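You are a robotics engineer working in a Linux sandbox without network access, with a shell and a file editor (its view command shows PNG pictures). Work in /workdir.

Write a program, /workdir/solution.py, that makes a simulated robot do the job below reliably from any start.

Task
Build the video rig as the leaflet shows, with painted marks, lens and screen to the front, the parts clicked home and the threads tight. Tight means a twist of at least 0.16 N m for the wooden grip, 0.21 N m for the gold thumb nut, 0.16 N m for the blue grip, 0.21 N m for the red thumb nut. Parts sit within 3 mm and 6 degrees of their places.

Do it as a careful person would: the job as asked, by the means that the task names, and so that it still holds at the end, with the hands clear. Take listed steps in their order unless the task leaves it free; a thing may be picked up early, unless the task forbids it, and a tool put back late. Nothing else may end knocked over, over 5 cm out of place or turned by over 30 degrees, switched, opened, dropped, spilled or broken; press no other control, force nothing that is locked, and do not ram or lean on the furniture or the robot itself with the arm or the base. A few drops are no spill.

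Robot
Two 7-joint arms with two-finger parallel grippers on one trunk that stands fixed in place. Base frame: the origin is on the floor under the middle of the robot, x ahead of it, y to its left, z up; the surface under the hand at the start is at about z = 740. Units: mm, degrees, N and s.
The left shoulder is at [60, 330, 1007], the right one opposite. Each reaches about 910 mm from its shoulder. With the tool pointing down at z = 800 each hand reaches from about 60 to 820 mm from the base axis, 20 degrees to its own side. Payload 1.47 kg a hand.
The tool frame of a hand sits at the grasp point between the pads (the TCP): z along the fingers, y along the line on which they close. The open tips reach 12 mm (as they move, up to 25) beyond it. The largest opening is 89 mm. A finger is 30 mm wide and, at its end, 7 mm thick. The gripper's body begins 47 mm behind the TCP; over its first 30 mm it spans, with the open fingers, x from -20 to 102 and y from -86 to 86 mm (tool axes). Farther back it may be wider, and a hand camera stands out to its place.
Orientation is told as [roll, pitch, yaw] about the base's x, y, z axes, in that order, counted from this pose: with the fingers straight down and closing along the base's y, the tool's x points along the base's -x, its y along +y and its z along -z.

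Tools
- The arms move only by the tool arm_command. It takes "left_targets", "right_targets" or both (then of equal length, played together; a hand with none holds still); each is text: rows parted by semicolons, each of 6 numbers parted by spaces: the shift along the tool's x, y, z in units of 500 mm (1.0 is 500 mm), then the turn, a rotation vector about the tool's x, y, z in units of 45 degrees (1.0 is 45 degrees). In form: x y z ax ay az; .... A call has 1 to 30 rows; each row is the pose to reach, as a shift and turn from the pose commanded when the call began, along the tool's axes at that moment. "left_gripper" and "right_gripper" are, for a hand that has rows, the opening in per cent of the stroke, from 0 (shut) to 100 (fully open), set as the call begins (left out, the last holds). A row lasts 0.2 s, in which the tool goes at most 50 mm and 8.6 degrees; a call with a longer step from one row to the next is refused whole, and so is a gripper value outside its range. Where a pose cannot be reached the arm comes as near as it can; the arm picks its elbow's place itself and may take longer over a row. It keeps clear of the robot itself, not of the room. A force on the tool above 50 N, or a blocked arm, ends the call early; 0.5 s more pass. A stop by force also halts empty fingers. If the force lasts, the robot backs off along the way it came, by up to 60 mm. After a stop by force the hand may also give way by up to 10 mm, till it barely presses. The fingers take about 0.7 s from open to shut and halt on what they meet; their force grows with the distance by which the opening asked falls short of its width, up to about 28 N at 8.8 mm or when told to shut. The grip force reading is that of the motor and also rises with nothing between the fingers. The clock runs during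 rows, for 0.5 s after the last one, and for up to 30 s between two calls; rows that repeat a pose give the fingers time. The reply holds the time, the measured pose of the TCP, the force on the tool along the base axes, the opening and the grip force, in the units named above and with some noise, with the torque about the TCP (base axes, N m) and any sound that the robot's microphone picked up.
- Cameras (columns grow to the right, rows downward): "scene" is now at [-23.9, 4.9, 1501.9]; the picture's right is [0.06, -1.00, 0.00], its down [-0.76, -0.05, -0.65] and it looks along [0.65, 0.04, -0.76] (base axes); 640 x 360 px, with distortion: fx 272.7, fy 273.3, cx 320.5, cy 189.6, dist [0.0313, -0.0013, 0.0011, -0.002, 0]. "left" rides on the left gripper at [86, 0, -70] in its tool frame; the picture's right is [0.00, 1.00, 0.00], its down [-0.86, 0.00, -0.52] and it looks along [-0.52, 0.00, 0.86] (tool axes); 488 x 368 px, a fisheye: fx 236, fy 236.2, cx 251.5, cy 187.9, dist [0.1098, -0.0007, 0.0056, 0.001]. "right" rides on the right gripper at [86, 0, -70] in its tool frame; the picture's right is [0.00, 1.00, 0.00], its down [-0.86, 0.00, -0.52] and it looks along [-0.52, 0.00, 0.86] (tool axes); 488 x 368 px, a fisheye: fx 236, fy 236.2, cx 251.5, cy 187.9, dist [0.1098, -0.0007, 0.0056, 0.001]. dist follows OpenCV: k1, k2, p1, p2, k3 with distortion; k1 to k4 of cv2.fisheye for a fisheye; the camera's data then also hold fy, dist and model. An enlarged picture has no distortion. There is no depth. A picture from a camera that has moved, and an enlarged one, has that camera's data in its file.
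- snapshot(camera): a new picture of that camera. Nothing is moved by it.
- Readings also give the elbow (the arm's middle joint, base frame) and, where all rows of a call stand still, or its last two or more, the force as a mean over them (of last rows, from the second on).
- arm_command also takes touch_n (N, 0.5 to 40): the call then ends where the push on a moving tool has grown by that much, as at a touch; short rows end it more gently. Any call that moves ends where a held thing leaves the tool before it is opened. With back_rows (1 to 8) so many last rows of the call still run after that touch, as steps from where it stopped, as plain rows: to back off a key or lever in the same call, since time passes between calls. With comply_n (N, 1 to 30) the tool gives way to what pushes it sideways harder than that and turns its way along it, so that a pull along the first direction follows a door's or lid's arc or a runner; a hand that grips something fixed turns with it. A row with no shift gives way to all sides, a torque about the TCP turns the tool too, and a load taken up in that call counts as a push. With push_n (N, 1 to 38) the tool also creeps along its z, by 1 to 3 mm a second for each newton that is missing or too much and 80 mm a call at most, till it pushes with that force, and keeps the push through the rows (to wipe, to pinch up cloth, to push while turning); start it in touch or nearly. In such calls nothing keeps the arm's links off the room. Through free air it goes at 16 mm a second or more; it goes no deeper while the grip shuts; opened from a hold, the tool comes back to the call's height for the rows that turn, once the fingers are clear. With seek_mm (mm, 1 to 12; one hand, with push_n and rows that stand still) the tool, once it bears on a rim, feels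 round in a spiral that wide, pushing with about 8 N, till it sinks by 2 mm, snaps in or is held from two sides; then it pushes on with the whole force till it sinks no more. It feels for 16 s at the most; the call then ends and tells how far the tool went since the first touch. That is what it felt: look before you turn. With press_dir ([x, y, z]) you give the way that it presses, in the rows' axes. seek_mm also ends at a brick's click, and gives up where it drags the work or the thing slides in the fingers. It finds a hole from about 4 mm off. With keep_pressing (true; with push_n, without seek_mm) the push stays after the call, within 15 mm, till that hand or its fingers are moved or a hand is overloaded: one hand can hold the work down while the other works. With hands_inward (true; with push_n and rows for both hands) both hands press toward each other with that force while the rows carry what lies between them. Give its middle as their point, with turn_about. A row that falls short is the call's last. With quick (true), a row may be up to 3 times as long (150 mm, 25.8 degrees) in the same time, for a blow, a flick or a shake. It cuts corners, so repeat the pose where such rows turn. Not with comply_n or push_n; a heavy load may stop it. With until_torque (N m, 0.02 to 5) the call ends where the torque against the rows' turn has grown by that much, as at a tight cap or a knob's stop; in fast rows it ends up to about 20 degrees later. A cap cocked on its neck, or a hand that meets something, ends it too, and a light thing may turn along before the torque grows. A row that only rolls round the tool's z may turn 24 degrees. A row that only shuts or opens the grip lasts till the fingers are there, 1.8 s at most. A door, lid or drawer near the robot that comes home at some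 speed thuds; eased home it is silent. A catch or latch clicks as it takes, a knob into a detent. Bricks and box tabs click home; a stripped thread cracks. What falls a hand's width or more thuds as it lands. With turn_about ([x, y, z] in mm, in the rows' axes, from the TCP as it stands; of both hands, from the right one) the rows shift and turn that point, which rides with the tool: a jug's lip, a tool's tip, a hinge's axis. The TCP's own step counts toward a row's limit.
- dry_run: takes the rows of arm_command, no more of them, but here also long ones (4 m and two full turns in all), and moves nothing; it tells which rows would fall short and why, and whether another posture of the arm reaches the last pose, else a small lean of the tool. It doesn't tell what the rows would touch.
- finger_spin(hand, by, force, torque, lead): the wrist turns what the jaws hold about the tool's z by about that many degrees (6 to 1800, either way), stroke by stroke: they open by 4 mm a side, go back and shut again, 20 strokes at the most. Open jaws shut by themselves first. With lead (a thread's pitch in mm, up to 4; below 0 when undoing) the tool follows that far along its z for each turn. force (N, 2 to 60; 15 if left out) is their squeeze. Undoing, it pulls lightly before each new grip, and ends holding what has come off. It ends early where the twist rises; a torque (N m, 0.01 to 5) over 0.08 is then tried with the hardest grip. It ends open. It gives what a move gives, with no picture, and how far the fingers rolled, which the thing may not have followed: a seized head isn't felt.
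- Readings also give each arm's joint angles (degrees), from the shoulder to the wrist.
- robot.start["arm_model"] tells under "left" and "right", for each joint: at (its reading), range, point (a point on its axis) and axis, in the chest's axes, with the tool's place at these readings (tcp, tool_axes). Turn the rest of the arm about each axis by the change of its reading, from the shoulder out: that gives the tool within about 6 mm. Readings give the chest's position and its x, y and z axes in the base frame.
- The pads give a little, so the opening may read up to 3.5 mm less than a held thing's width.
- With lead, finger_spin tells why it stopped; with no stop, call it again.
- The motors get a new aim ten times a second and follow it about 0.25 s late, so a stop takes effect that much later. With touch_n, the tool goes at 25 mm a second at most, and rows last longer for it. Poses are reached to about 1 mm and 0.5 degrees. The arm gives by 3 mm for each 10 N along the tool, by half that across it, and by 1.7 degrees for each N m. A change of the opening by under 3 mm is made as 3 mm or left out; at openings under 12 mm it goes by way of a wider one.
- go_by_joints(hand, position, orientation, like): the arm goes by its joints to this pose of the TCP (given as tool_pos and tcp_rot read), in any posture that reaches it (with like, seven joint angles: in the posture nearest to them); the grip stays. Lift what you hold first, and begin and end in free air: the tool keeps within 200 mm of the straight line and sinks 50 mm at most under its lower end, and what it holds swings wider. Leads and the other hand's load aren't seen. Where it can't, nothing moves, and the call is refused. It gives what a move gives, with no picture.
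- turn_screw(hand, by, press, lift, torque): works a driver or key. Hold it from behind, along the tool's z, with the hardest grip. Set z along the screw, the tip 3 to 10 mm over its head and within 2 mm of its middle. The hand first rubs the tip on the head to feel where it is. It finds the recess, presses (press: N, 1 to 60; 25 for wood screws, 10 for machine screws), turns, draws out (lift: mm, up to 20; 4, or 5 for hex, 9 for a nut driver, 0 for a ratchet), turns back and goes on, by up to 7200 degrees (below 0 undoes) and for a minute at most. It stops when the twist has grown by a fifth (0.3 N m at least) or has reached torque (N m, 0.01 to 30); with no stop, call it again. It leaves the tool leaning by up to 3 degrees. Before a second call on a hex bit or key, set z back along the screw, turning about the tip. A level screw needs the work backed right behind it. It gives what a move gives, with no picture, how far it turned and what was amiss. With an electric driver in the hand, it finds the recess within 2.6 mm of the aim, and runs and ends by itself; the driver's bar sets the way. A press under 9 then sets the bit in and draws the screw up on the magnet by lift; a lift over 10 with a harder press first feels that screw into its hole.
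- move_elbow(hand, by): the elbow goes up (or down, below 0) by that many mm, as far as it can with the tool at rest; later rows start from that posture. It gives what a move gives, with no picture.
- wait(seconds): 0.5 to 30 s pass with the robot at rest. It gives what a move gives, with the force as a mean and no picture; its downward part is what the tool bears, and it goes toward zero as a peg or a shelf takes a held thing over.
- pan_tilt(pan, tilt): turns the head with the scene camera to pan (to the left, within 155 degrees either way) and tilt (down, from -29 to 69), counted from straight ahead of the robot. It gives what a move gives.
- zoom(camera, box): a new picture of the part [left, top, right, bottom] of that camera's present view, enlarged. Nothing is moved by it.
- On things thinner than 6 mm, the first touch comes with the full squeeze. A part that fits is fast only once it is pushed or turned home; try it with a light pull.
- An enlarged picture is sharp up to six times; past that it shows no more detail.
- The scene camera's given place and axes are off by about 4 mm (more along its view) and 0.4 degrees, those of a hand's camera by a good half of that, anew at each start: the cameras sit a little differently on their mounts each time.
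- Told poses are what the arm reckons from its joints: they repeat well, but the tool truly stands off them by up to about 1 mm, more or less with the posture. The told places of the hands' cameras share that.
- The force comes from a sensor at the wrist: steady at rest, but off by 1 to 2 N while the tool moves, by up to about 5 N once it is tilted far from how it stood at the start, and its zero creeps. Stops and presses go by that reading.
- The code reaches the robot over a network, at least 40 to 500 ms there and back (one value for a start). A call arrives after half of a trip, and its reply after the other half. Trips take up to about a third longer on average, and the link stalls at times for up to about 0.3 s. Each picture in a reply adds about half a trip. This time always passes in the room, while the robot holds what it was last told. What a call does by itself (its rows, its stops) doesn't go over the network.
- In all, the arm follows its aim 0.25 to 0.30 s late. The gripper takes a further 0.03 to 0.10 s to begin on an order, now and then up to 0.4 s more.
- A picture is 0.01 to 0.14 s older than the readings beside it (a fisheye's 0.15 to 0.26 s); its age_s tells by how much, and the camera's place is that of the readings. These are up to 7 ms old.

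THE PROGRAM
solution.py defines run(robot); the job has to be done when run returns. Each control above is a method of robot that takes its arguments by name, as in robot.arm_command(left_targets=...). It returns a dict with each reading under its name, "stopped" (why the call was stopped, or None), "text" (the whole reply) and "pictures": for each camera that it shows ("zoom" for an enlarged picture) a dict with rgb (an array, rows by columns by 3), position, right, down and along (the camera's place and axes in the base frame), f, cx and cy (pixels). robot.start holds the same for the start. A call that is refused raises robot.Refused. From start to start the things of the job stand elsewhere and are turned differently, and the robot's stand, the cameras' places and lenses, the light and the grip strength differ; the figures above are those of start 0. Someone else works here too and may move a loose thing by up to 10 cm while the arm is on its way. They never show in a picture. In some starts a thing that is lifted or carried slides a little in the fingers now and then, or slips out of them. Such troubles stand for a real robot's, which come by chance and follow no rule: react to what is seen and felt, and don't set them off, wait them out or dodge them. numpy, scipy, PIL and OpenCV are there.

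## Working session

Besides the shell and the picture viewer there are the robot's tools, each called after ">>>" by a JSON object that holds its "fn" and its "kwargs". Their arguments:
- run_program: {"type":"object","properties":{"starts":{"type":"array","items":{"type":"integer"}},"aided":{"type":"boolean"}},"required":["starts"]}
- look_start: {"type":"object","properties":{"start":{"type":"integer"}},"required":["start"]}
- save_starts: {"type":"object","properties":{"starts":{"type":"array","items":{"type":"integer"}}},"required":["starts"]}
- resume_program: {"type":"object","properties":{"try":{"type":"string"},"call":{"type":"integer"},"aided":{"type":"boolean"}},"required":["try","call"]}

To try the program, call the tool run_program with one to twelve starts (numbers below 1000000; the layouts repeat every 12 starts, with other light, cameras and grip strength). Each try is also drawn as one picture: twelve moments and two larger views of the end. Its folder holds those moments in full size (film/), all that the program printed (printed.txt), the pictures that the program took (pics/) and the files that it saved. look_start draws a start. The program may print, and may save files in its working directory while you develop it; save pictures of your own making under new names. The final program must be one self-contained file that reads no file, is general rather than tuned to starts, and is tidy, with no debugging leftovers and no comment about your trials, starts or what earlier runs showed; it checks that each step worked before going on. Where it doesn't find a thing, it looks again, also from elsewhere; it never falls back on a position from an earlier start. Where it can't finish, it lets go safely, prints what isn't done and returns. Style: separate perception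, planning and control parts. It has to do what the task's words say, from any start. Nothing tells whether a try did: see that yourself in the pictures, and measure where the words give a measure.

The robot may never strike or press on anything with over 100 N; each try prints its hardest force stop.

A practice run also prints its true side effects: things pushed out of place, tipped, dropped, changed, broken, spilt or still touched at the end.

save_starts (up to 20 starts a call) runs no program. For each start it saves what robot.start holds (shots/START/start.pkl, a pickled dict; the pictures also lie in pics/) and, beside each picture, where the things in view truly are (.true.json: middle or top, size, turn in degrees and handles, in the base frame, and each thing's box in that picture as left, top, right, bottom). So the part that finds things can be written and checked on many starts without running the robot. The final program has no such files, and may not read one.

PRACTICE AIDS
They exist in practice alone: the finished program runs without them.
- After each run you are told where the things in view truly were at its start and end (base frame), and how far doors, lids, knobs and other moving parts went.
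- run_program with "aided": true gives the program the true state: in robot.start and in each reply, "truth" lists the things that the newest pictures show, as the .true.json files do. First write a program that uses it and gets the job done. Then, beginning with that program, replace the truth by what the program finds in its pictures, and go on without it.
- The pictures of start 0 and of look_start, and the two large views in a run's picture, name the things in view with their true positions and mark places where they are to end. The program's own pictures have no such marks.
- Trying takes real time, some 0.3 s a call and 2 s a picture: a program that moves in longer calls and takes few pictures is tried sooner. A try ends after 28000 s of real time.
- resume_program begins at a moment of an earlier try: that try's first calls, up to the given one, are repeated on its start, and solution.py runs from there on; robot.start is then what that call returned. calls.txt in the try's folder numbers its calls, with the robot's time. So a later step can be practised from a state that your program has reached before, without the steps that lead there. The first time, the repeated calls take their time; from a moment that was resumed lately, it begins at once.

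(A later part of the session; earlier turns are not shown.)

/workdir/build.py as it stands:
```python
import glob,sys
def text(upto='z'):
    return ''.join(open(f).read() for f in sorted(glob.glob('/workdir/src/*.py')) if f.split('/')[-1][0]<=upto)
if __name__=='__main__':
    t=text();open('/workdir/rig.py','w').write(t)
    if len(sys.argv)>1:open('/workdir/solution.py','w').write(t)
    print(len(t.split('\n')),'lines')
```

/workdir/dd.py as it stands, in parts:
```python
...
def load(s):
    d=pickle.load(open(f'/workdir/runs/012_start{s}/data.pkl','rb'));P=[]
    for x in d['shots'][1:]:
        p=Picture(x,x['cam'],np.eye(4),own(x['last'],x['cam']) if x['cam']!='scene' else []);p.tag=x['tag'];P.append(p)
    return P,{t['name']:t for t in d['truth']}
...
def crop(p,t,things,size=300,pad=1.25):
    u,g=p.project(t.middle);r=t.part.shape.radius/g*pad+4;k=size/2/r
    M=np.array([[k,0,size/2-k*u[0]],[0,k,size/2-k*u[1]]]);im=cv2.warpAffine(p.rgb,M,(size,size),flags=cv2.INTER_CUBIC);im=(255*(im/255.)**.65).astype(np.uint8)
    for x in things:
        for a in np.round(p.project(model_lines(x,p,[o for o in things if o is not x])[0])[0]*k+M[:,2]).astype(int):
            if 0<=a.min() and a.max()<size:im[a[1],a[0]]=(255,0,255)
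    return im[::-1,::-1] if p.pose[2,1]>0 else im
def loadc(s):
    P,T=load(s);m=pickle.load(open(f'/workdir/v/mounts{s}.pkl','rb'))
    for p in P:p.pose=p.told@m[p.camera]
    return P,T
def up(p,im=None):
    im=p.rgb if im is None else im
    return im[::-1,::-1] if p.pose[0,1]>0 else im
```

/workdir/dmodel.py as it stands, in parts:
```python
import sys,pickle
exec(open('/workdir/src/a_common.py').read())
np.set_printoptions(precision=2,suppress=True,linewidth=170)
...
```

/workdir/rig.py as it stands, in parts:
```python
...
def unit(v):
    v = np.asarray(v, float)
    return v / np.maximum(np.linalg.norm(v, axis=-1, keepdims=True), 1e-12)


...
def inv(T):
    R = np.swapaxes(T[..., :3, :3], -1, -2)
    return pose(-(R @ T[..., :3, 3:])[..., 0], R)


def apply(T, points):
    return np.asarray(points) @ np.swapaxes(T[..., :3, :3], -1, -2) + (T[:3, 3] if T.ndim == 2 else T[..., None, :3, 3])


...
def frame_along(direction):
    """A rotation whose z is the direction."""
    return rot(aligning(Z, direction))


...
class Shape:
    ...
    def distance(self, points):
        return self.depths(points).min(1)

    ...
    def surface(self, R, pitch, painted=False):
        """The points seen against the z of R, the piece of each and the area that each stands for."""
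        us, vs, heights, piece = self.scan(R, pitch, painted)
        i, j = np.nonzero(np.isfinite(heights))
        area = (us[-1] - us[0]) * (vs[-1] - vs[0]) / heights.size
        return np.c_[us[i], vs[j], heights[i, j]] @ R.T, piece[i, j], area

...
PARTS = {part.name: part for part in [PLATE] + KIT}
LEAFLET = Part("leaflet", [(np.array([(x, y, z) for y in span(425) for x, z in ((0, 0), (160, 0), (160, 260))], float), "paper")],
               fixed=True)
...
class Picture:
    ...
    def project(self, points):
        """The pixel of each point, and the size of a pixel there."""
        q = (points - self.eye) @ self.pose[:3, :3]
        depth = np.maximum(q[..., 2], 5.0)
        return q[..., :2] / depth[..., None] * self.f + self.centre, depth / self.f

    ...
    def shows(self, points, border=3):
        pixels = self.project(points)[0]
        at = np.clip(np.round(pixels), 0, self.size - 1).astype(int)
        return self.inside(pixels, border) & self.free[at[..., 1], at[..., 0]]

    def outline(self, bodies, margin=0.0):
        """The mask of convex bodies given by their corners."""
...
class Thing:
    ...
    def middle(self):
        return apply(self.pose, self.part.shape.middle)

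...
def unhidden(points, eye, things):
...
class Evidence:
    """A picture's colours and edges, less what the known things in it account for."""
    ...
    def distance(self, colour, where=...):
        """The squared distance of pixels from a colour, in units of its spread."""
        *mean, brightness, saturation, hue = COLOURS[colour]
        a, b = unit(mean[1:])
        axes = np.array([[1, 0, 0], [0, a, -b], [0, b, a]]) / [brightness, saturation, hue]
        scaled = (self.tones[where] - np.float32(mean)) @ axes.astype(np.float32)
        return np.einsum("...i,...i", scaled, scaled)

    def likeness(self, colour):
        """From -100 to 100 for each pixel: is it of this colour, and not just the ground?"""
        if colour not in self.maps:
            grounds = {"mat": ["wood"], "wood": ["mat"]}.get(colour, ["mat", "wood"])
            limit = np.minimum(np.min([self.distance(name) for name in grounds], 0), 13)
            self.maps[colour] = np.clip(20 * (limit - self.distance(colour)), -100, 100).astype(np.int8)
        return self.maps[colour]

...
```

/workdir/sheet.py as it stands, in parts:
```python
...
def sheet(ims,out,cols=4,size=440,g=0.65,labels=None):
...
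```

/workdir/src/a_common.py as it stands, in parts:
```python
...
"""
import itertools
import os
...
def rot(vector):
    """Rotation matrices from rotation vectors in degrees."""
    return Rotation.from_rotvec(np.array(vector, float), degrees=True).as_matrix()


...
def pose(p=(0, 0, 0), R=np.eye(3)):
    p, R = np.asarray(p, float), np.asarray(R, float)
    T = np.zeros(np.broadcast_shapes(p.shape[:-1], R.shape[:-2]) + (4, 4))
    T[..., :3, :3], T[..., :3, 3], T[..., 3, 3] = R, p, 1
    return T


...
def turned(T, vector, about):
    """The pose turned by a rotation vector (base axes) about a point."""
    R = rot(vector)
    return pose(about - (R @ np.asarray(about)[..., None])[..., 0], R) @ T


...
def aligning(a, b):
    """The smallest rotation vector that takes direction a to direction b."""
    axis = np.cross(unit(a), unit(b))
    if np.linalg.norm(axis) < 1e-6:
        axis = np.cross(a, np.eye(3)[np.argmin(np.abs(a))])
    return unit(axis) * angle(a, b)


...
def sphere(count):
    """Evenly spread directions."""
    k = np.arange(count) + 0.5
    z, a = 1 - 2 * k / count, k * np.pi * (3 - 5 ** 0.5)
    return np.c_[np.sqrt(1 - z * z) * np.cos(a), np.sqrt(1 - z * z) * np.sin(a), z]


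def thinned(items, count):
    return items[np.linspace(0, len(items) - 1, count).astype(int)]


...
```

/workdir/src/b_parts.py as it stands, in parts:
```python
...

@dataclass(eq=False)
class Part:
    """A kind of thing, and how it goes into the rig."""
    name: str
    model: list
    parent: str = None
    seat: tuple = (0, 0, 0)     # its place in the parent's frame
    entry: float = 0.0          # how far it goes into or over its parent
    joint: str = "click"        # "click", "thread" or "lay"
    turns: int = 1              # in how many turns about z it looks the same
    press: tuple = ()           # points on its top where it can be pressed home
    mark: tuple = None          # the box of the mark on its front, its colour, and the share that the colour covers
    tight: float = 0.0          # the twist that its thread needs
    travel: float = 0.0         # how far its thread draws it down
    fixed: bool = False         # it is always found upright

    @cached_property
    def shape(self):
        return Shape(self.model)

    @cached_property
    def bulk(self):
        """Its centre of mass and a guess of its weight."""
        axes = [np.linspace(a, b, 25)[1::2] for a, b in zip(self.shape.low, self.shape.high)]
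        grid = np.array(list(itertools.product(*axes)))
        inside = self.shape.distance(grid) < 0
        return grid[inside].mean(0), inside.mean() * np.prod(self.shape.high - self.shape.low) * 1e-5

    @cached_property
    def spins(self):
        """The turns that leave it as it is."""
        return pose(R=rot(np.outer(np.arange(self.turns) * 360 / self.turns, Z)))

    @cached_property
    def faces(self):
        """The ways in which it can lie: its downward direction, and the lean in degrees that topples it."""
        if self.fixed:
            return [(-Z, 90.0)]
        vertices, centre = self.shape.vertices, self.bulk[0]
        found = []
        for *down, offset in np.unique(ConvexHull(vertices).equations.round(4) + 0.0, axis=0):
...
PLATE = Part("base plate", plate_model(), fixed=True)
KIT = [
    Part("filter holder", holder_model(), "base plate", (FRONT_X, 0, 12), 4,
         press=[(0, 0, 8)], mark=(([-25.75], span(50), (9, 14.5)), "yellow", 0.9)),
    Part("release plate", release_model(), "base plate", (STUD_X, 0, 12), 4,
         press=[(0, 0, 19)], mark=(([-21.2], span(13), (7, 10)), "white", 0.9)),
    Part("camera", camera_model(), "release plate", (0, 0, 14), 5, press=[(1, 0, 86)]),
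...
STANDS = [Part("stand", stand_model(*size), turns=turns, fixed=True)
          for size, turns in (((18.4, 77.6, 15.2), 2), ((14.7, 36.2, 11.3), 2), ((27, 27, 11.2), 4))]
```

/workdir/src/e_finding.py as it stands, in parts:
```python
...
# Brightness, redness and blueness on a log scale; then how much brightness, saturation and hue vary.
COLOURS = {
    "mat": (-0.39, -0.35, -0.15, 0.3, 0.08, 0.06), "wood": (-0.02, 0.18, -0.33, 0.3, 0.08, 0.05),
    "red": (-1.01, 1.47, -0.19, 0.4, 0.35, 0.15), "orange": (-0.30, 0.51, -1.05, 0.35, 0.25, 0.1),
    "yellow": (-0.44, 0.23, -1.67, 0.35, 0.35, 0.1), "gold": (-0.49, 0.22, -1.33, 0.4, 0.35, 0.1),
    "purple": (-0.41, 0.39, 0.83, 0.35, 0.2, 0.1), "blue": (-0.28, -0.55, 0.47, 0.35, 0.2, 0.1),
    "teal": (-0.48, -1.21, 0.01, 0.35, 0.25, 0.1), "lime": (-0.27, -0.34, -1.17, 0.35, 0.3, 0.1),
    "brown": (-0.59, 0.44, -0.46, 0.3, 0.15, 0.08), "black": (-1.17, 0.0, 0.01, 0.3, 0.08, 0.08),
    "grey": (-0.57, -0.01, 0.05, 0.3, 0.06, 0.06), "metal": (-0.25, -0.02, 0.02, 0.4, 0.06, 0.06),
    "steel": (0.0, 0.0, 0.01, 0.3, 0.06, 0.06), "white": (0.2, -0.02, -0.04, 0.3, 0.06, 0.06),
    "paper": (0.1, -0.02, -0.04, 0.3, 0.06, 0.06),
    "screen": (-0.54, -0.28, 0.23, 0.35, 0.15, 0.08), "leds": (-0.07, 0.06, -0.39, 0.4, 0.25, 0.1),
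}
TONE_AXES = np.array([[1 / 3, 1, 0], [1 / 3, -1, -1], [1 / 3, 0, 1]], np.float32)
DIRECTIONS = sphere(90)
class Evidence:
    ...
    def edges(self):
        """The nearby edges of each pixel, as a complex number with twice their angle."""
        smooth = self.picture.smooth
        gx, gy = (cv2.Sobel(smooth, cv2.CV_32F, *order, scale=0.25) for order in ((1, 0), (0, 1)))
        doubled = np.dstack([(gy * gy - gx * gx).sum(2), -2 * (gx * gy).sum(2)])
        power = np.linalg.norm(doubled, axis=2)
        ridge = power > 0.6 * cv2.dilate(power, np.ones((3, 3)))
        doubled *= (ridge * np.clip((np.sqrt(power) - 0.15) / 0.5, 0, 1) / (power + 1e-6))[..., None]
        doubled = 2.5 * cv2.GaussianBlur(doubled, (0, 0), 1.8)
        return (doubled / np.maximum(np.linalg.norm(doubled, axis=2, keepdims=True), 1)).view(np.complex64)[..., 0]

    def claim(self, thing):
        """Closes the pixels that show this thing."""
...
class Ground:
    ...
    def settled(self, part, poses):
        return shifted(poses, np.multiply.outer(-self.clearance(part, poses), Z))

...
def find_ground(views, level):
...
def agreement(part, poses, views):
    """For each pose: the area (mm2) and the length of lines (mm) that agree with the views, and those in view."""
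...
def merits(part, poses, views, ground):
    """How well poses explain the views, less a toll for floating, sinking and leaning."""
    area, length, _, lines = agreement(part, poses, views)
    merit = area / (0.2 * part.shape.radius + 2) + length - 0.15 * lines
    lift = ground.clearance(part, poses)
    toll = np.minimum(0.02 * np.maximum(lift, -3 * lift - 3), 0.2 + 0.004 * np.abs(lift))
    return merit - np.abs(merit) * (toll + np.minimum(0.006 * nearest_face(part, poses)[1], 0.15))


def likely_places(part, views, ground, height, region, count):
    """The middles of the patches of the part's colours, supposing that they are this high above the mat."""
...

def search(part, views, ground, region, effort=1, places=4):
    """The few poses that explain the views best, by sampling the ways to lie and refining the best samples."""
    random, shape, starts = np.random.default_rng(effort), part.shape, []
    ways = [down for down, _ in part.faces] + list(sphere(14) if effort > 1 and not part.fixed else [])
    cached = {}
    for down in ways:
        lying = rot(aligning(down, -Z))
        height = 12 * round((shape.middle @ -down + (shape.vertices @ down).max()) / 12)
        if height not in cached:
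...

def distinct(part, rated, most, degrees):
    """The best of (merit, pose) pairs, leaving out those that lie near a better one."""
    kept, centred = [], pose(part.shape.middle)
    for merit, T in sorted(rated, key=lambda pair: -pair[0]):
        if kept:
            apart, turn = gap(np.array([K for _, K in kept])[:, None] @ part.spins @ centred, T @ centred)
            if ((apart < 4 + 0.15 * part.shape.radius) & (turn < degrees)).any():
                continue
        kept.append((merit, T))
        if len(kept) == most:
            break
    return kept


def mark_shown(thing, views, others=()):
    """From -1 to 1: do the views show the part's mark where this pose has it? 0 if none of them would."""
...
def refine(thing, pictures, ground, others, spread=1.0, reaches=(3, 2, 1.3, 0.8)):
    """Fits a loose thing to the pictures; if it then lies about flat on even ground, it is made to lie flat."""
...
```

View /workdir/v/f13.png

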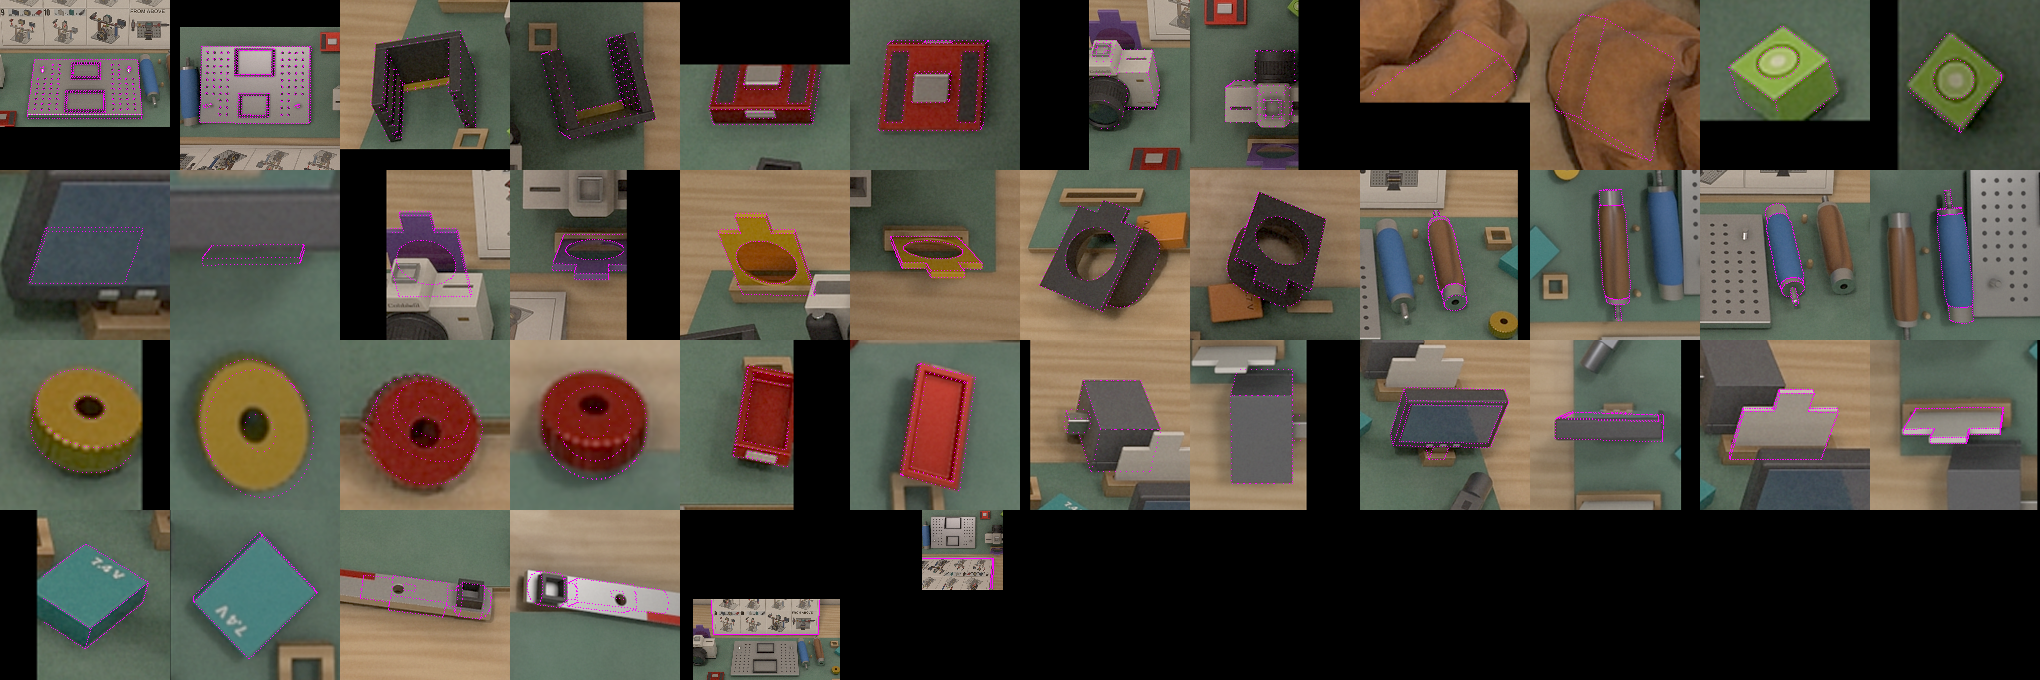

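```bash
cd /workdir; (python3 t4.py 12 14 15 16 17 > v/o1.txt & python3 t4.py 18 19 20 21 22 23 > v/o2.txt; wait); cat v/o1.txt v/o2.txt | sed 's/[a-zA-Z]* 0\.[0-9]*,//g' | cut -c1-260
cat > t5.py <<'E'
from dd import *
NM={'base plate':'rig base plate','diffuser':'white diffuser','camera':'white camera'}
S={}
for s in range(12,24):
    P,T=loadc(s);K=[Thing(PARTS.get(n,LEAFLET),p) for n,p in pickle.load(open(f'v/found{s}.pkl','rb'))];good=[]
    for t in K:
        tr=T.get(NM.get(t.part.name,t.part.name));v=apply(t.pose,t.part.shape.vertices)
        if not tr or np.linalg.norm(((v.min(0)+v.max(0))/2-tr['centre']))<8:good.append(t)
    for p in P:
        e=Evidence(p)
        for c in('mat','wood'):
            x=e.tones[::9,::9][e.distance(c)[::9,::9]<25];S.setdefault((c,''),[]).append(x[::10])
        for t in good:
            if not p.shows(t.middle):continue
            sh=t.part.shape;pts,pc,_=sh.surface(frame_along(apply(inv(t.pose),p.eye)-sh.middle),sh.radius/8,True);w=apply(t.pose,pts)
            ok=p.shows(w)&unhidden(w,p.eye,[o for o in good if o is not t]);u=np.round(p.project(w[ok])[0]).astype(int);x=e.tones[u[:,1],u[:,0]]
            for c in set(sh.colours)-{None}:S.setdefault((c,t.part.name),[]).append(x[np.array([sh.colours[i]==c for i in pc[ok]],bool)])
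for k in sorted(S):
    x=np.vstack(S[k]).astype(float)
    if len(x)<20:continue
    m=np.median(x,0);a,b=unit(m[1:]);A=np.array([[1,0,0],[0,a,-b],[0,b,a]]);d=(x-m)@A
    for _ in range(4):sd=1.5*np.median(np.abs(d),0) if _==0 else d[i].std(0)*1.08;i=(((d-d[i].mean(0) if _ else d)/sd)**2).sum(1)<14
    print(k,len(x),'%.2f'%i.mean(),x[i].mean(0),sd)
E
python3 t5.py
```

```text
12 [655.69  31.91] [159.3  417.01] 3 19s MISSING ['top bar'] 
     orangeba 0.92 E5,    releasep 0.71 E4,        lenshood 0.50 E9,    woodengr 0.45 E774,  memoryca 0.49 E460
14 [655.28  32.11] [417.12 159.45] 4 20s MISSING ['top bar'] 
          camera 0.68 E7,  bluegrip 0.74 E6,      orangeba 0.60 E298,    memoryca 0.62 E665, woodengr 0.53 E765
15 [654.23  81.93] [160.48 416.58] 3 22s MISSING ['purple filter', 'top bar'] 
           memoryca 0.70 E629,    lenshood 0.50 E5,     filterho 0.42 E7, bubblele 0.53 E12, yellowfi 0.39 E12
16 [656.22 -18.77] [159.46 417.9 ] 3 19s MISSING ['top bar'] 
         bluegrip 0.80 E5,       orangeba 0.59 E402, memoryca 0.68 E643,  lenshood 0.50 E4, woodengr 0.53 E843,   yellowfi 0.39
17 [656.  32.] [419. 159.] 3 20s MISSING ['top bar'] 
                 lenshood 0.53 E4,   memoryca 0.55 E641,   woodengr 0.46 E770
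18 [656.  32.] [417. 159.] 3 20s MISSING ['top bar'] 
               lenshood 0.69 E5,       woodengr 0.50 E770, memoryca 0.48
19 [656.  33.] [159. 418.] 3 19s MISSING [] 
             bluegrip 0.76 E5,   woodengr 0.71 E5,        memoryca 0.64 E662
20 [658.  31.] [418. 159.] 4 19s MISSING ['purple filter', 'top bar'] 
              bluegrip 0.71 E4,      orangeba 0.58 E219, memoryca 0.62 E640, micropho 0.50
21 [652. 119.] [159. 418.] 3 17s MISSING ['top bar'] 
          camera 0.70 E7,            memoryca 0.62 E637, purplefi 0.40
22 [657.  33.] [418. 160.] 3 19s MISSING ['top bar'] 
              lenshood 0.68 E5,     memoryca 0.64 E639,   woodengr 0.51 E769, yellowfi 0.41 E6
23 [656.  33.] [159. 418.] 3 24s MISSING ['top bar'] 
                  diffuser 0.57 E4,  memoryca 0.61 E638,  purplefi 0.40 E6, woodengr 0.47 E777
('black', 'base plate') 1397 0.96 [-0.66 -0.04  0.01] [0.43 0.02 0.02]
('black', 'camera') 969 0.84 [-1.24 -0.03 -0.03] [0.55 0.06 0.05]
('black', 'filter holder') 2466 0.96 [-1.37 -0.04 -0.09] [0.38 0.1  0.12]
('black', 'lens hood') 2088 0.97 [-1.15  0.01 -0.07] [0.42 0.1  0.07]
('black', 'microphone') 68 0.88 [-0.06 -0.03 -0.02] [0.53 0.01 0.02]
('black', 'release plate') 1921 0.96 [-1.1   0.27 -0.04] [0.19 0.33 0.05]
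('blue', 'blue grip') 1755 0.90 [-0.63 -0.61  0.5 ] [0.35 0.07 0.04]
('blue', 'memory card') 125 0.98 [-0.62 -0.13  0.22] [0.29 0.39 0.09]
('brown', 'wooden grip') 666 0.92 [-0.8   0.29 -0.33] [0.41 0.13 0.06]
('gold', 'gold thumb nut') 9940 0.69 [-0.34  0.23 -1.12] [0.3  0.17 0.03]
('grey', 'LED light') 2572 0.83 [-0.6  -0.05  0.03] [0.33 0.04 0.03]
('grey', 'microphone') 577 0.81 [-0.82 -0.02 -0.02] [0.73 0.03 0.03]
('grey', 'monitor') 974 0.63 [-0.71 -0.03  0.02] [0.21 0.02 0.03]
('leds', 'LED light') 51 0.96 [-0.07  0.04 -0.29] [0.16 0.17 0.02]
('lime', 'bubble level') 2997 0.96 [-0.38 -0.33 -0.97] [0.29 0.27 0.11]
('mat', '') 37995 0.98 [-0.26 -0.19 -0.09] [0.36 0.17 0.03]
('metal', 'microphone') 1507 0.78 [ 0.18 -0.03 -0.01] [0.31 0.01 0.02]
('orange', 'orange battery') 2674 0.97 [-0.54  0.54 -0.88] [0.27 0.23 0.08]
('purple', 'purple filter') 739 0.70 [-0.56  0.31  0.69] [0.17 0.11 0.03]
('red', 'mic mount') 3469 0.89 [-1.03  1.4  -0.24] [0.45 0.28 0.08]
('red', 'red thumb nut') 6704 0.90 [-1.02  1.31 -0.26] [0.46 0.23 0.08]
('red', 'release plate') 4686 0.99 [-1.14  1.11 -0.21] [0.46 0.48 0.09]
('screen', 'monitor') 725 0.62 [-0.78 -0.32  0.17] [0.05 0.07 0.03]
('steel', 'base plate') 12758 0.95 [ 0.17 -0.05 -0.  ] [0.28 0.02 0.02]
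('steel', 'top bar') 20 1.00 [ 0.22 -0.03 -0.  ] [0.32 0.01 0.01]
('teal', 'teal battery') 3952 0.65 [-0.26 -0.83  0.  ] [0.1  0.09 0.01]
('white', 'camera') 1409 0.91 [ 0.1  -0.02 -0.06] [0.33 0.03 0.02]
('white', 'diffuser') 1537 0.74 [ 0.05 -0.01 -0.06] [0.13 0.01 0.01]
('white', 'mic mount') 33 1.00 [-0.35  0.25 -0.12] [0.31 0.27 0.19]
('white', 'release plate') 44 0.93 [-0.2   0.35 -0.1 ] [0.16 0.3  0.04]
('wood', '') 43197 0.61 [ 0.02  0.17 -0.32] [0.12 0.04 0.01]
('yellow', 'filter holder') 107 0.99 [-1.21  0.12 -0.69] [0.45 0.57 0.06]
('yellow', 'yellow filter') 894 1.00 [-0.58  0.27 -1.39] [0.26 0.63 0.09]
```

```bash
cd /workdir; python3 - <<'E'
s=open('src/e_finding.py').read()
a=s.index('COLOURS = {');b=s.index('TONE_AXES')
s=s[:a]+'''COLOURS = {
    "mat": (-0.42, -0.33, -0.14, 0.3, 0.07, 0.05), "wood": (-0.02, 0.17, -0.32, 0.25, 0.07, 0.04),
    "red": (-1.05, 1.3, -0.24, 0.45, 0.33, 0.12), "orange": (-0.54, 0.54, -0.88, 0.35, 0.2, 0.08),
    "yellow": (-0.65, 0.27, -1.35, 0.4, 0.33, 0.09), "gold": (-0.45, 0.22, -1.08, 0.4, 0.25, 0.07),
    "purple": (-0.6, 0.31, 0.66, 0.35, 0.16, 0.07), "blue": (-0.65, -0.58, 0.52, 0.35, 0.15, 0.09),
    "teal": (-0.4, -0.85, 0.0, 0.35, 0.16, 0.06), "lime": (-0.38, -0.33, -0.97, 0.35, 0.25, 0.1),
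    "brown": (-0.8, 0.31, -0.35, 0.33, 0.12, 0.05), "black": (-1.3, -0.02, -0.05, 0.35, 0.07, 0.06),
    "grey": (-0.68, -0.04, 0.02, 0.3, 0.05, 0.04), "metal": (-0.2, -0.03, 0.01, 0.45, 0.04, 0.04),
    "steel": (0.15, -0.04, 0.0, 0.33, 0.04, 0.04), "white": (0.08, -0.02, -0.06, 0.3, 0.04, 0.04),
    "screen": (-0.78, -0.3, 0.15, 0.3, 0.1, 0.05), "leds": (-0.07, 0.04, -0.29, 0.35, 0.2, 0.06),
}
'''+s[b:]
s=s.replace('''    merit = area / (0.2 * part.shape.radius + 2) + length - 0.15 * lines
''','''    merit = area / (0.2 * part.shape.radius + 2)
    merit += np.abs(merit) * (np.clip(length / (lines + 1), 0, 1) - 0.6) + length - 0.1 * lines
''')
a=s.index('def search(');b=s.index('def distinct(')
s=s[:a]+'''def rough_poses(part, views, ground, region, effort, random):
    """(merit, pose) pairs from trying every way to lie, at every turn, round the likely places."""
    shape, places, rated = part.shape, {}, []
    for down in [down for down, _ in part.faces] + list(sphere(14) if effort > 1 and not part.fixed else []):
        height = 12 * round(((shape.vertices - shape.middle) @ down).max() / 12)
        if height not in places:
            places[height] = likely_places(part, views, ground, height, region, 3 * effort)
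        for place in places[height]:
            count = 8 * int(30 + 0.4 * shape.radius)
            R = rot(np.outer(np.arange(count) * 360 / count, Z)) @ rot(aligning(down, -Z))
            anchors = shape.middle + random.normal(0, 1.5 + 0.11 * (shape.high - shape.low), (count, 3))
            poses = ground.settled(part, pose(place - np.einsum("nij,nj->ni", R, anchors), R))
            rated += best_of_rows(merits(part, poses, views, ground), poses, 8)
    return rated


def best_of_rows(merit, poses, rows):
    merit = merit.reshape(rows, -1)
    return list(zip(merit.max(1), poses.reshape(rows, -1, 4, 4)[np.arange(rows), merit.argmax(1)]))


def search(part, views, ground, region, effort):
    """The few poses that explain the views best."""
    random, shape, brood = np.random.default_rng(effort), part.shape, 40
    best = distinct(part, rough_poses(part, views, ground, region, effort, random), 32 * effort, 25)
    for size in (1, 1, 0.8, 0.7, 0.5, 0.35, 0.25) if best else ():
        poses = np.repeat([T for _, T in best], brood, axis=0)
        turns = random.normal(0, size * min(1, 60 / shape.radius), (len(poses), 3)) * ([0, 0, 8] if part.fixed else [6, 6, 8])
        shifts = random.normal(0, size * (1.5 + 0.04 * (shape.high - shape.low)), (len(poses), 3))
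        turns[::2, :2] = turns[::brood] = shifts[::brood] = 0
        poses = turned(poses @ pose(shifts), turns, apply(poses, shape.middle[None])[:, 0])
        resting = (np.arange(len(poses)) % 4 > 1) | part.fixed
        poses[resting] = ground.settled(part, poses[resting])
        best = distinct(part, best_of_rows(merits(part, poses, views, ground), poses, len(best)), int(4 + 24 * size * effort), 15)
    return [T for merit, T in best[:5] if merit > 0.6 * best[0][0]]


'''+s[b:]
a=s.index('@dataclass(eq=False)\nclass Sighting')
s=s[:a]+'''@dataclass(eq=False)
class Sighting:
    thing: Thing
    merit: float
    quality: float      # near 1 if colours and lines agree throughout
    area: float         # how much of its colours was in view


def find(part, views, ground, known, region, effort=1):
    """The best sighting of a part in the region, or None."""
    sightings = []
    for T in search(part, views, ground, region, effort):
        near = [view for view in views if view.picture.shows(thinned(Thing(part, T).skin, 20)).any()]
        guess = refine(Thing(part, T), [view.picture for view in near], ground, known)
        area, _, faces, _ = agreement(part, guess.pose[None], near)[:, 0]
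        merit = merits(part, guess.pose[None], near, ground)[0] + guess.seen * (guess.support - 0.4)
        merit += 0.15 * abs(merit) * mark_shown(guess.things[0], near, known)
        sightings.append(Sighting(guess.things[0], merit, 0.6 * guess.support + 0.4 * area / max(faces, 1.0), area))
    return max((s for s in sightings if s.quality > 0.4), key=lambda s: s.merit, default=None)


def find_all(parts, views, ground, known, region, effort=1):
    """Finds several parts, the surest first, so that none is mistaken for another one of its colour."""
    found, sightings = [], {part: find(part, views, ground, known, region, effort) for part in parts}
    while any(sightings.values()):
        best = max(filter(None, sightings.values()), key=lambda s: s.quality + 0.15 * np.log(max(s.merit, 1)))
        part = best.thing.part
        if agreement(part, best.thing.pose[None], views)[0, 0] < min(0.85 * best.area, best.area - 1):
            sightings[part] = find(part, views, ground, [*known, *found], region, effort)
            continue
        del sightings[part]
        found.append(best.thing)
        best.thing.quality = best.quality
        for view in views:
            view.claim(best.thing)
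    return found


def find_stands(views, ground, known):
    """The wooden stands on the mat."""
    stands, mat = [], ground.mat
    views = [copy.copy(view) for view in views]
    for view in views:
        view.open = view.open & view.picture.outline([mat])
    region = tuple(zip(mat.min(0)[:2], mat.max(0)[:2]))
    for part in STANDS:
        for _ in range(8):
            sighting = find(part, views, ground, [*known, *stands], region, 2)
            if sighting is None or sighting.quality < 0.5:
                break
            stands.append(sighting.thing)
            sighting.thing.quality = sighting.quality
            for view in views:
                view.claim(sighting.thing)
    return stands
'''
open('src/e_finding.py','w').write(s)
s=open('src/a_common.py').read().replace('import itertools','import copy\nimport itertools');open('src/a_common.py','w').write(s)
s=open('src/b_parts.py').read().replace('"paper"','"white"');open('src/b_parts.py','w').write(s)
E
python3 build.py; cat > t4.py <<'E'
from dd import *
NM={'base plate':'rig base plate','diffuser':'white diffuser','camera':'white camera'}
def best_pic(P,t,tag):
    c=[(p.shows(thinned(t.skin,30)).mean()-.01*p.project(t.middle)[1],i) for i,p in enumerate(P) if p.tag==tag];return P[max(c)[1]]
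for s in map(int,sys.argv[1:]):
    P,T=loadc(s);t0=time.time();V=[Evidence(p) for p in P if p.tag!='plate'];G=find_ground(V,740.5);m=G.mat;REG=((320,920),(m[:,1].min()-110,m[:,1].max()+110))
    K=find_all([PLATE,LEAFLET],V,G,[],((320,1100),REG[1]));t1=time.time()
    K+=find_all(KIT,V,G,K,REG);t2=time.time();S=find_stands(V,G,K)
    o=[]
    for t in K:
        tr=T.get(NM.get(t.part.name,t.part.name));v=apply(t.pose,t.part.shape.vertices);e=np.linalg.norm(((v.min(0)+v.max(0))/2-tr['centre'])) if tr else -1
        if e>9 or t.quality<.6:o.append('%s %.2f%s'%(t.part.name.replace(' ','')[:8],t.quality,' E%.0f'%e if e>9 else ''))
    print(s,'%.0f %.0f %.0fs'%(t1-t0,t2-t1,time.time()-t2),'MISSING',[p.name for p in KIT if p not in[k.part for k in K]],', '.join(o),'| stands',*['%d:%.2f'%(STANDS.index(t.part),t.quality) for t in S])
    pickle.dump([(t.part.name if t.part not in STANDS else STANDS.index(t.part),t.pose) for t in K+S],open(f'v/found{s}.pkl','wb'))
    K.sort(key=lambda t:list(PARTS).index(t.part.name) if t.part.name in PARTS else 99)
    sheet.sheet([crop(best_pic(P,t,tag),t,[t],165) for t in K[1:-1] for tag in('head','top')]+[crop(best_pic(P,t,'top'),t,[t],165) for t in S[:8]],f'v/f{s}.png',cols=12,size=165,g=1)
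E
cat > all4.sh <<'E'
cd /workdir;(python3 t4.py 12 13 14 15 16 17 > v/o1.txt 2>&1 & python3 t4.py 18 19 20 21 22 23 > v/o2.txt 2>&1; wait); cat v/o1.txt v/o2.txt
E
sh all4.sh
```

```text
1151 lines
12 3 18 2s MISSING ['filter holder', 'top bar'] leaflet 0.49, camera 0.57, diffuser 0.64 E560, purplefi 0.45, lenshood 0.48, yellowfi 0.47 E13, bubblele 0.51, micropho 0.53, woodengr 0.50 E117, memoryca 0.43 | stands 2:0.52
13 4 14 1s MISSING ['filter holder', 'camera', 'top bar'] diffuser 0.62 E457, yellowfi 0.52 E12, purplefi 0.50, memoryca 0.48, lenshood 0.41 E13, micropho 0.40 | stands 2:0.61 2:0.63
14 3 16 2s MISSING ['camera'] diffuser 0.66 E420, yellowfi 0.55, purplefi 0.46, micropho 0.47, memoryca 0.41 E11, topbar 0.49 E515 | stands 0:0.65 2:0.51 2:0.62
15 3 17 1s MISSING ['camera', 'memory card', 'purple filter', 'yellow filter', 'wooden grip'] releasep 0.60, micmount 0.60, LEDlight 0.57, lenshood 0.53, monitor 0.51, filterho 0.54, diffuser 0.58 E391, orangeba 0.58, goldthum 0.54, tealbatt 0.53, topbar 0.52 E463, redthumb 0.59, bubblele 0.54 E9, micropho 0.52 | stands 1:0.62
16 3 15 1s MISSING ['filter holder', 'top bar'] leaflet 0.43, diffuser 0.68 E556, purplefi 0.57, yellowfi 0.49, goldthum 0.53, micropho 0.55, memoryca 0.48 | stands 2:0.65
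17 3 14 1s MISSING ['camera', 'memory card', 'wooden grip'] diffuser 0.62 E409, lenshood 0.54, yellowfi 0.53, purplefi 0.41, micropho 0.52, topbar 0.40 E397 | stands 2:0.61
18 4 19 1s MISSING ['camera', 'lens hood', 'wooden grip', 'top bar'] purplefi 0.53, tealbatt 0.59, diffuser 0.59 E441, yellowfi 0.41, memoryca 0.49, micropho 0.44 | stands 1:0.55
19 3 17 1s MISSING ['camera', 'top bar'] yellowfi 0.58, diffuser 0.63 E441, purplefi 0.50, bubblele 0.60, micropho 0.53, memoryca 0.42 E13 | stands 2:0.58 2:0.55
20 4 17 1s MISSING ['filter holder', 'memory card', 'purple filter', 'top bar'] leaflet 0.41, diffuser 0.66 E562, monitor 0.51, yellowfi 0.51 E11, micropho 0.55 | stands 2:0.60
21 3 15 1s MISSING ['camera', 'top bar'] yellowfi 0.51, diffuser 0.59 E295, purplefi 0.44, micropho 0.42, memoryca 0.41, woodengr 0.43 E738 | stands 0:0.52 2:0.55
22 2 14 1s MISSING ['filter holder', 'camera', 'wooden grip'] purplefi 0.56, diffuser 0.59 E443, yellowfi 0.49 E12, topbar 0.54 E502, micropho 0.48, memoryca 0.46 | stands 2:0.51 2:0.70 2:0.55
23 3 16 1s MISSING ['filter holder', 'camera'] diffuser 0.58 E442, topbar 0.58 E395, purplefi 0.47, yellowfi 0.50 E11, micropho 0.49, memoryca 0.43 E12 | stands 2:0.70
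```

```bash
cd /workdir; cat > t6.py <<'E'
from dd import *
P,T=loadc(int(sys.argv[1]));ims=[]
for i in map(int,sys.argv[2].split(',')):
    p=P[i];e=Evidence(p);ims.append(up(p))
    for c in sys.argv[3:]:
        m=(np.abs(e.edges)*255).astype(np.uint8) if c=='edges' else (e.likeness(c).astype(int)+100).astype(np.uint8);ims.append(up(p,np.dstack([m]*3)))
sheet.sheet(ims,'v/a.png',cols=len(sys.argv)-2,size=330,g=.8)
E
python3 t6.py 13 0,8,9,6 black white steel yellow edges
```

```text
(no output)
```

View /workdir/v/a.png

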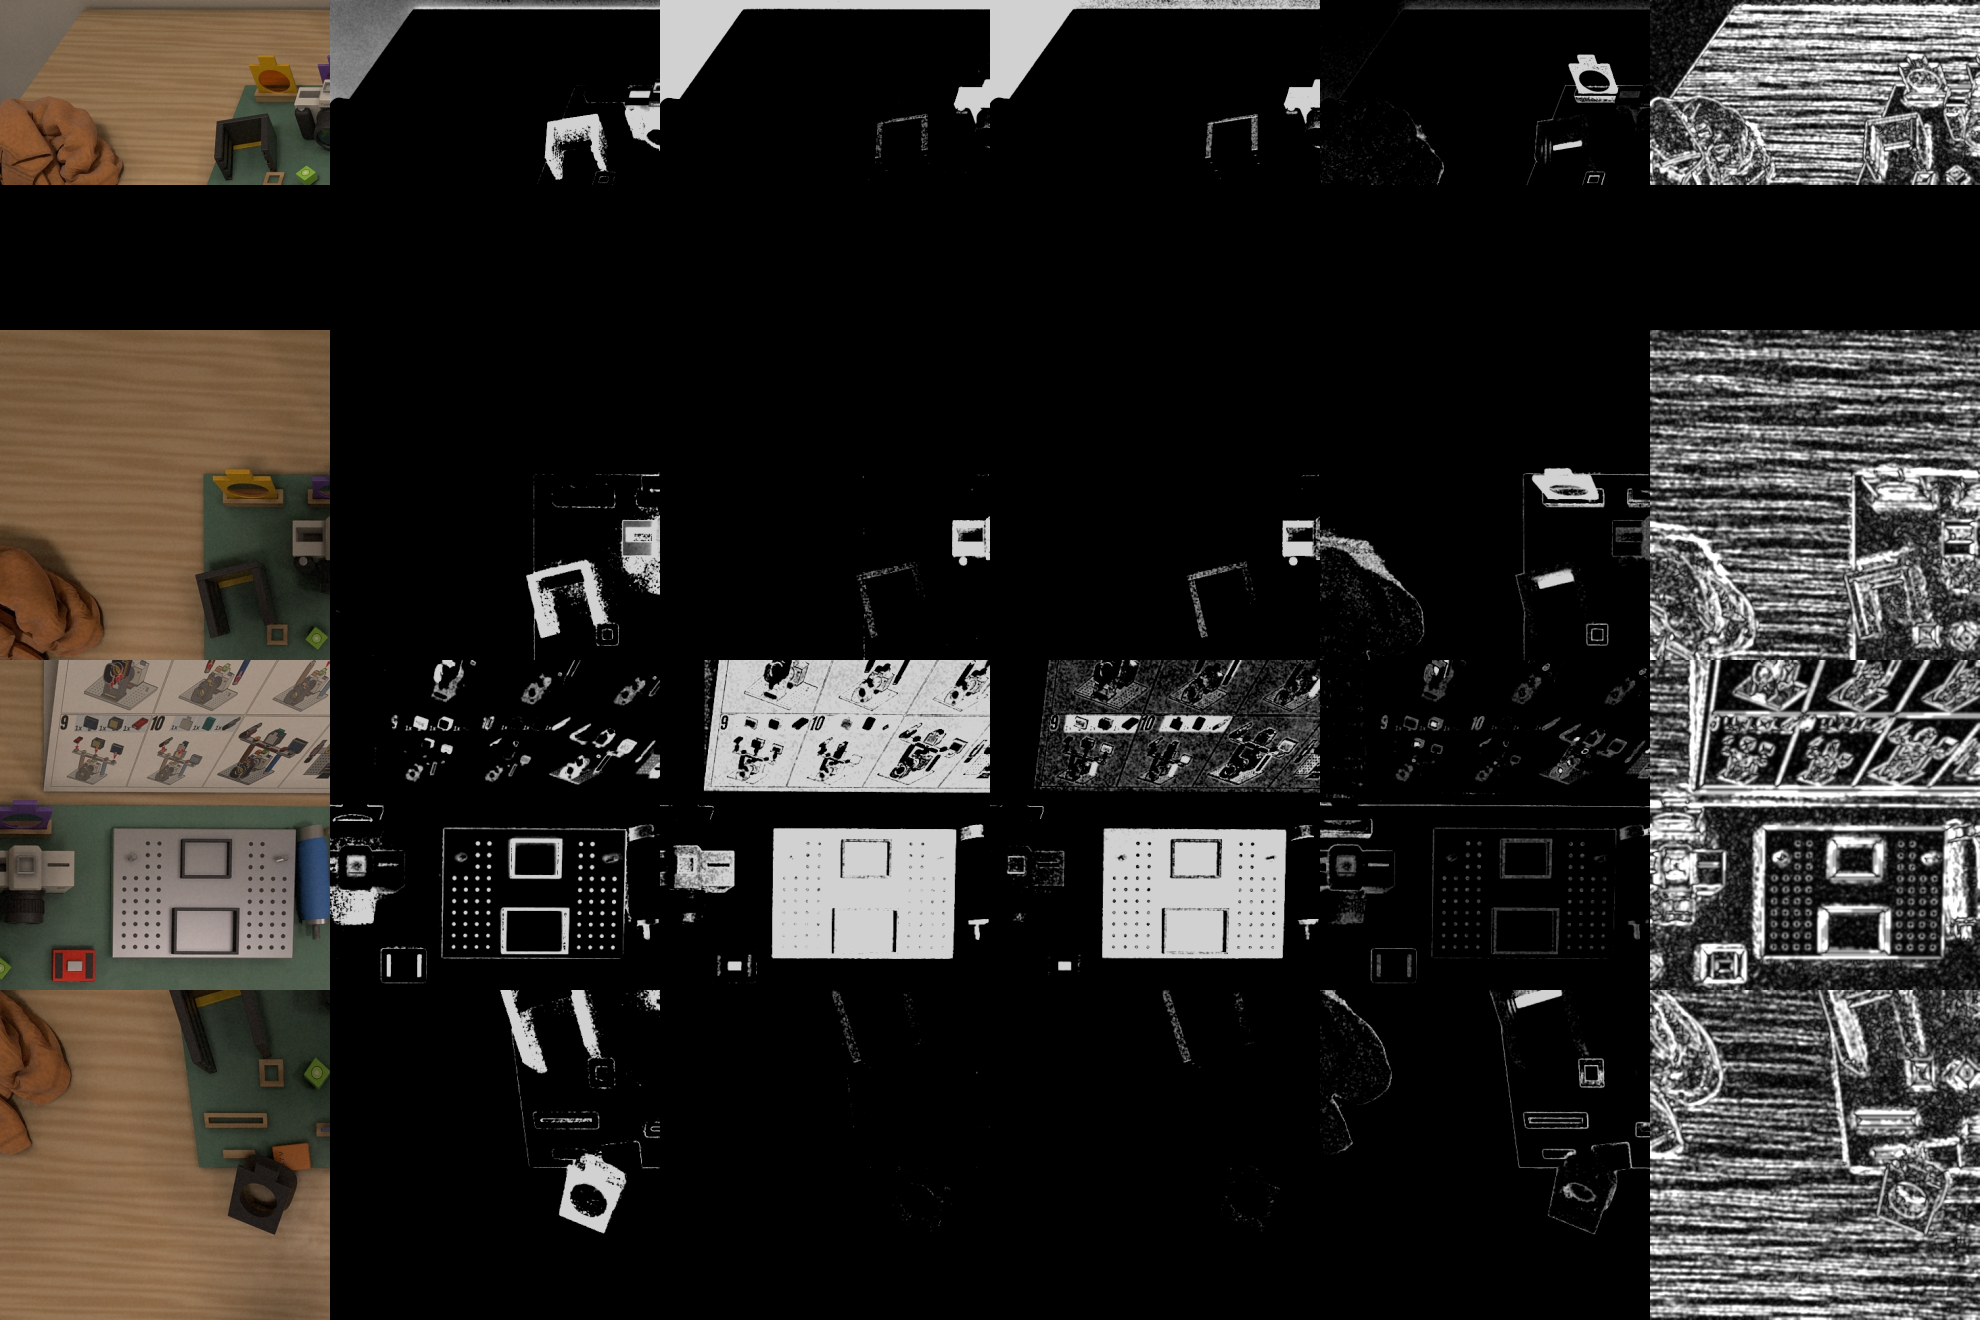

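```bash
cd /workdir; python3 - <<'E'
s=open('src/e_finding.py').read()
s=s.replace('"black": (-1.3, -0.02, -0.05, 0.35, 0.07, 0.06)','"black": (-1.35, 0.0, -0.08, 0.35, 0.11, 0.11)')
s=s.replace('''        ridge = power > 0.6 * cv2.dilate(power, np.ones((3, 3)))
        doubled *= (ridge * np.clip((np.sqrt(power) - 0.15) / 0.5, 0, 1) / (power + 1e-6))[..., None]
        doubled = 2.5 * cv2.GaussianBlur(doubled, (0, 0), 1.8)
''','''        grain = cv2.erode((self.distance("wood") < 12).view(np.uint8), np.ones((5, 5)))
        ridge = (power > 0.6 * cv2.dilate(power, np.ones((3, 3)))) & (grain == 0)
        doubled *= (ridge * np.clip((np.sqrt(power) - 0.25) / 0.7, 0, 1) / (power + 1e-6))[..., None]
        doubled = 2.2 * cv2.GaussianBlur(doubled, (0, 0), 1.8)
''')
open('src/e_finding.py','w').write(s)
E
python3 build.py; cat > t7.py <<'E'
# reference poses: search only near the truth
from dd import *
NM={'base plate':'rig base plate','diffuser':'white diffuser','camera':'white camera'}
for s in map(int,sys.argv[2:]):
    P,T=loadc(s);V=[Evidence(p) for p in P if p.tag!='plate'];G=find_ground(V,740.5);m=G.mat;REG=((320,920),(m[:,1].min()-110,m[:,1].max()+110))
    K=find_all([PLATE,LEAFLET],V,G,[],((320,1100),REG[1]))
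    for n in sys.argv[1].split(','):
        part=[p for p in KIT if n in p.name][0];c=T[NM.get(part.name,part.name)]['centre'];o=[]
        for reg in(((c[0]-20,c[0]+20),(c[1]-20,c[1]+20)),REG):
            C=search(part,V,G,reg,1)
            if not C:o.append('none');continue
            g=refine(Thing(part,C[0]),[v.picture for v in V],G,K);a=agreement(part,g.pose[None],V)[:,0]
            o.append('d%4.0f m%5.0f>%5.0f area %.2f line %.2f sup %.2f'%(np.linalg.norm(g.things[0].middle-c),*merits(part,np.array([C[0],g.pose]),V,G),a[0]/a[2],a[1]/a[3],g.support))
        print(s,n.ljust(8),' | '.join(o))
E
python3 t7.py camera,holder,bar,hood,purple,yellow,card,wooden,diff 12 13 15
```

```text
1152 lines
12 camera   d   3 m 1577> 1487 area 0.85 line 0.38 sup 0.57 | d   4 m 1711> 1519 area 0.87 line 0.40 sup 0.64
12 holder   d   4 m 1425> 1350 area 0.93 line 0.52 sup 0.69 | d 124 m  630>  556 area 0.26 line 0.22 sup 0.28
12 bar      d   1 m 1829> 1720 area 0.64 line 0.39 sup 0.66 | d 328 m  352>  322 area 0.05 line 0.27 sup 0.27
12 hood     d   4 m  416>  419 area 0.61 line 0.28 sup 0.35 | d 217 m  622>  410 area 0.44 line 0.26 sup 0.36
12 purple   d   3 m  443>  472 area 0.32 line 0.44 sup 0.56 | d   1 m  489>  461 area 0.21 line 0.44 sup 0.61
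12 yellow   d  13 m  314>  165 area 0.50 line 0.33 sup 0.50 | d  12 m  364>  392 area 0.35 line 0.49 sup 0.55
12 card     d   2 m  140>  123 area -0.05 line 0.51 sup 0.73 | d 496 m  143>  100 area 0.45 line 0.39 sup 0.36
12 wooden   d   5 m  222>  225 area 0.48 line 0.47 sup 0.41 | d 120 m   92>   60 area 0.58 line 0.21 sup 0.43
12 diff     d   2 m  370>  376 area 0.69 line 0.44 sup 0.68 | d 445 m  600>  558 area 0.95 line 0.44 sup 0.47
13 camera   d   1 m 1477> 1804 area 0.78 line 0.43 sup 0.70 | d 435 m  731>  712 area 0.36 line 0.23 sup 0.38
13 holder   d   2 m 1802> 1793 area 0.81 line 0.48 sup 0.74 | d 119 m  460>  450 area 0.32 line 0.19 sup 0.30
13 bar      d   2 m 2458> 2194 area 0.69 line 0.54 sup 0.88 | d 424 m  497>  398 area 0.11 line 0.17 sup 0.32
13 hood     d   3 m  640>  741 area 0.67 line 0.50 sup 0.90 | d 227 m  517>  459 area 0.63 line 0.21 sup 0.35
13 purple   d   3 m  391>  419 area 0.22 line 0.43 sup 0.67 | d  13 m  236>  258 area 0.09 line 0.35 sup 0.51
13 yellow   d   9 m  497>  433 area 0.32 line 0.58 sup 0.54 | d   3 m  660>  649 area 0.49 line 0.66 sup 0.77
13 card     d   2 m  123>  102 area 0.15 line 0.51 sup 0.85 | d 426 m  312>  241 area 0.98 line 0.28 sup 0.33
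13 wooden   d   1 m  659>  731 area 0.69 line 0.57 sup 0.69 | d   1 m  686>  686 area 0.64 line 0.58 sup 0.69
13 diff     d   5 m  354>  339 area 0.80 line 0.47 sup 0.62 | d 454 m  527>  468 area 0.77 line 0.28 sup 0.44
15 camera   d   1 m 1276> 1278 area 0.71 line 0.30 sup 0.53 | d   1 m 1257> 1278 area 0.71 line 0.30 sup 0.53
15 holder   d   3 m 1004> 1033 area 0.63 line 0.33 sup 0.59 | d   1 m  820>  493 area 0.47 line 0.23 sup 0.53
15 bar      d   5 m 1500> 1494 area 0.29 line 0.36 sup 0.46 | d 216 m  271>  316 area 0.15 line 0.28 sup 0.17
15 hood     d  16 m  778>  767 area 0.69 line 0.23 sup 0.28 | d  16 m  760>  752 area 0.69 line 0.22 sup 0.30
15 purple   d  22 m  184>   11 area 0.04 line 0.11 sup 0.47 | d   6 m  311>  284 area 0.44 line 0.37 sup 0.42
15 yellow   d   7 m  331>  321 area 0.23 line 0.45 sup 0.37 | d  11 m  400>  421 area 0.23 line 0.47 sup 0.51
15 card     d   6 m   88>   81 area -0.02 line 0.45 sup 0.46 | d 453 m  133>  123 area 0.74 line 0.22 sup 0.37
15 wooden   d   3 m  356>  286 area 0.53 line 0.49 sup 0.60 | d   3 m  356>  361 area 0.48 line 0.55 sup 0.62
15 diff     d  34 m  256>  268 area 0.11 line 0.42 sup 0.47 | d 521 m  422>  263 area 0.86 line 0.36 sup 0.47
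```

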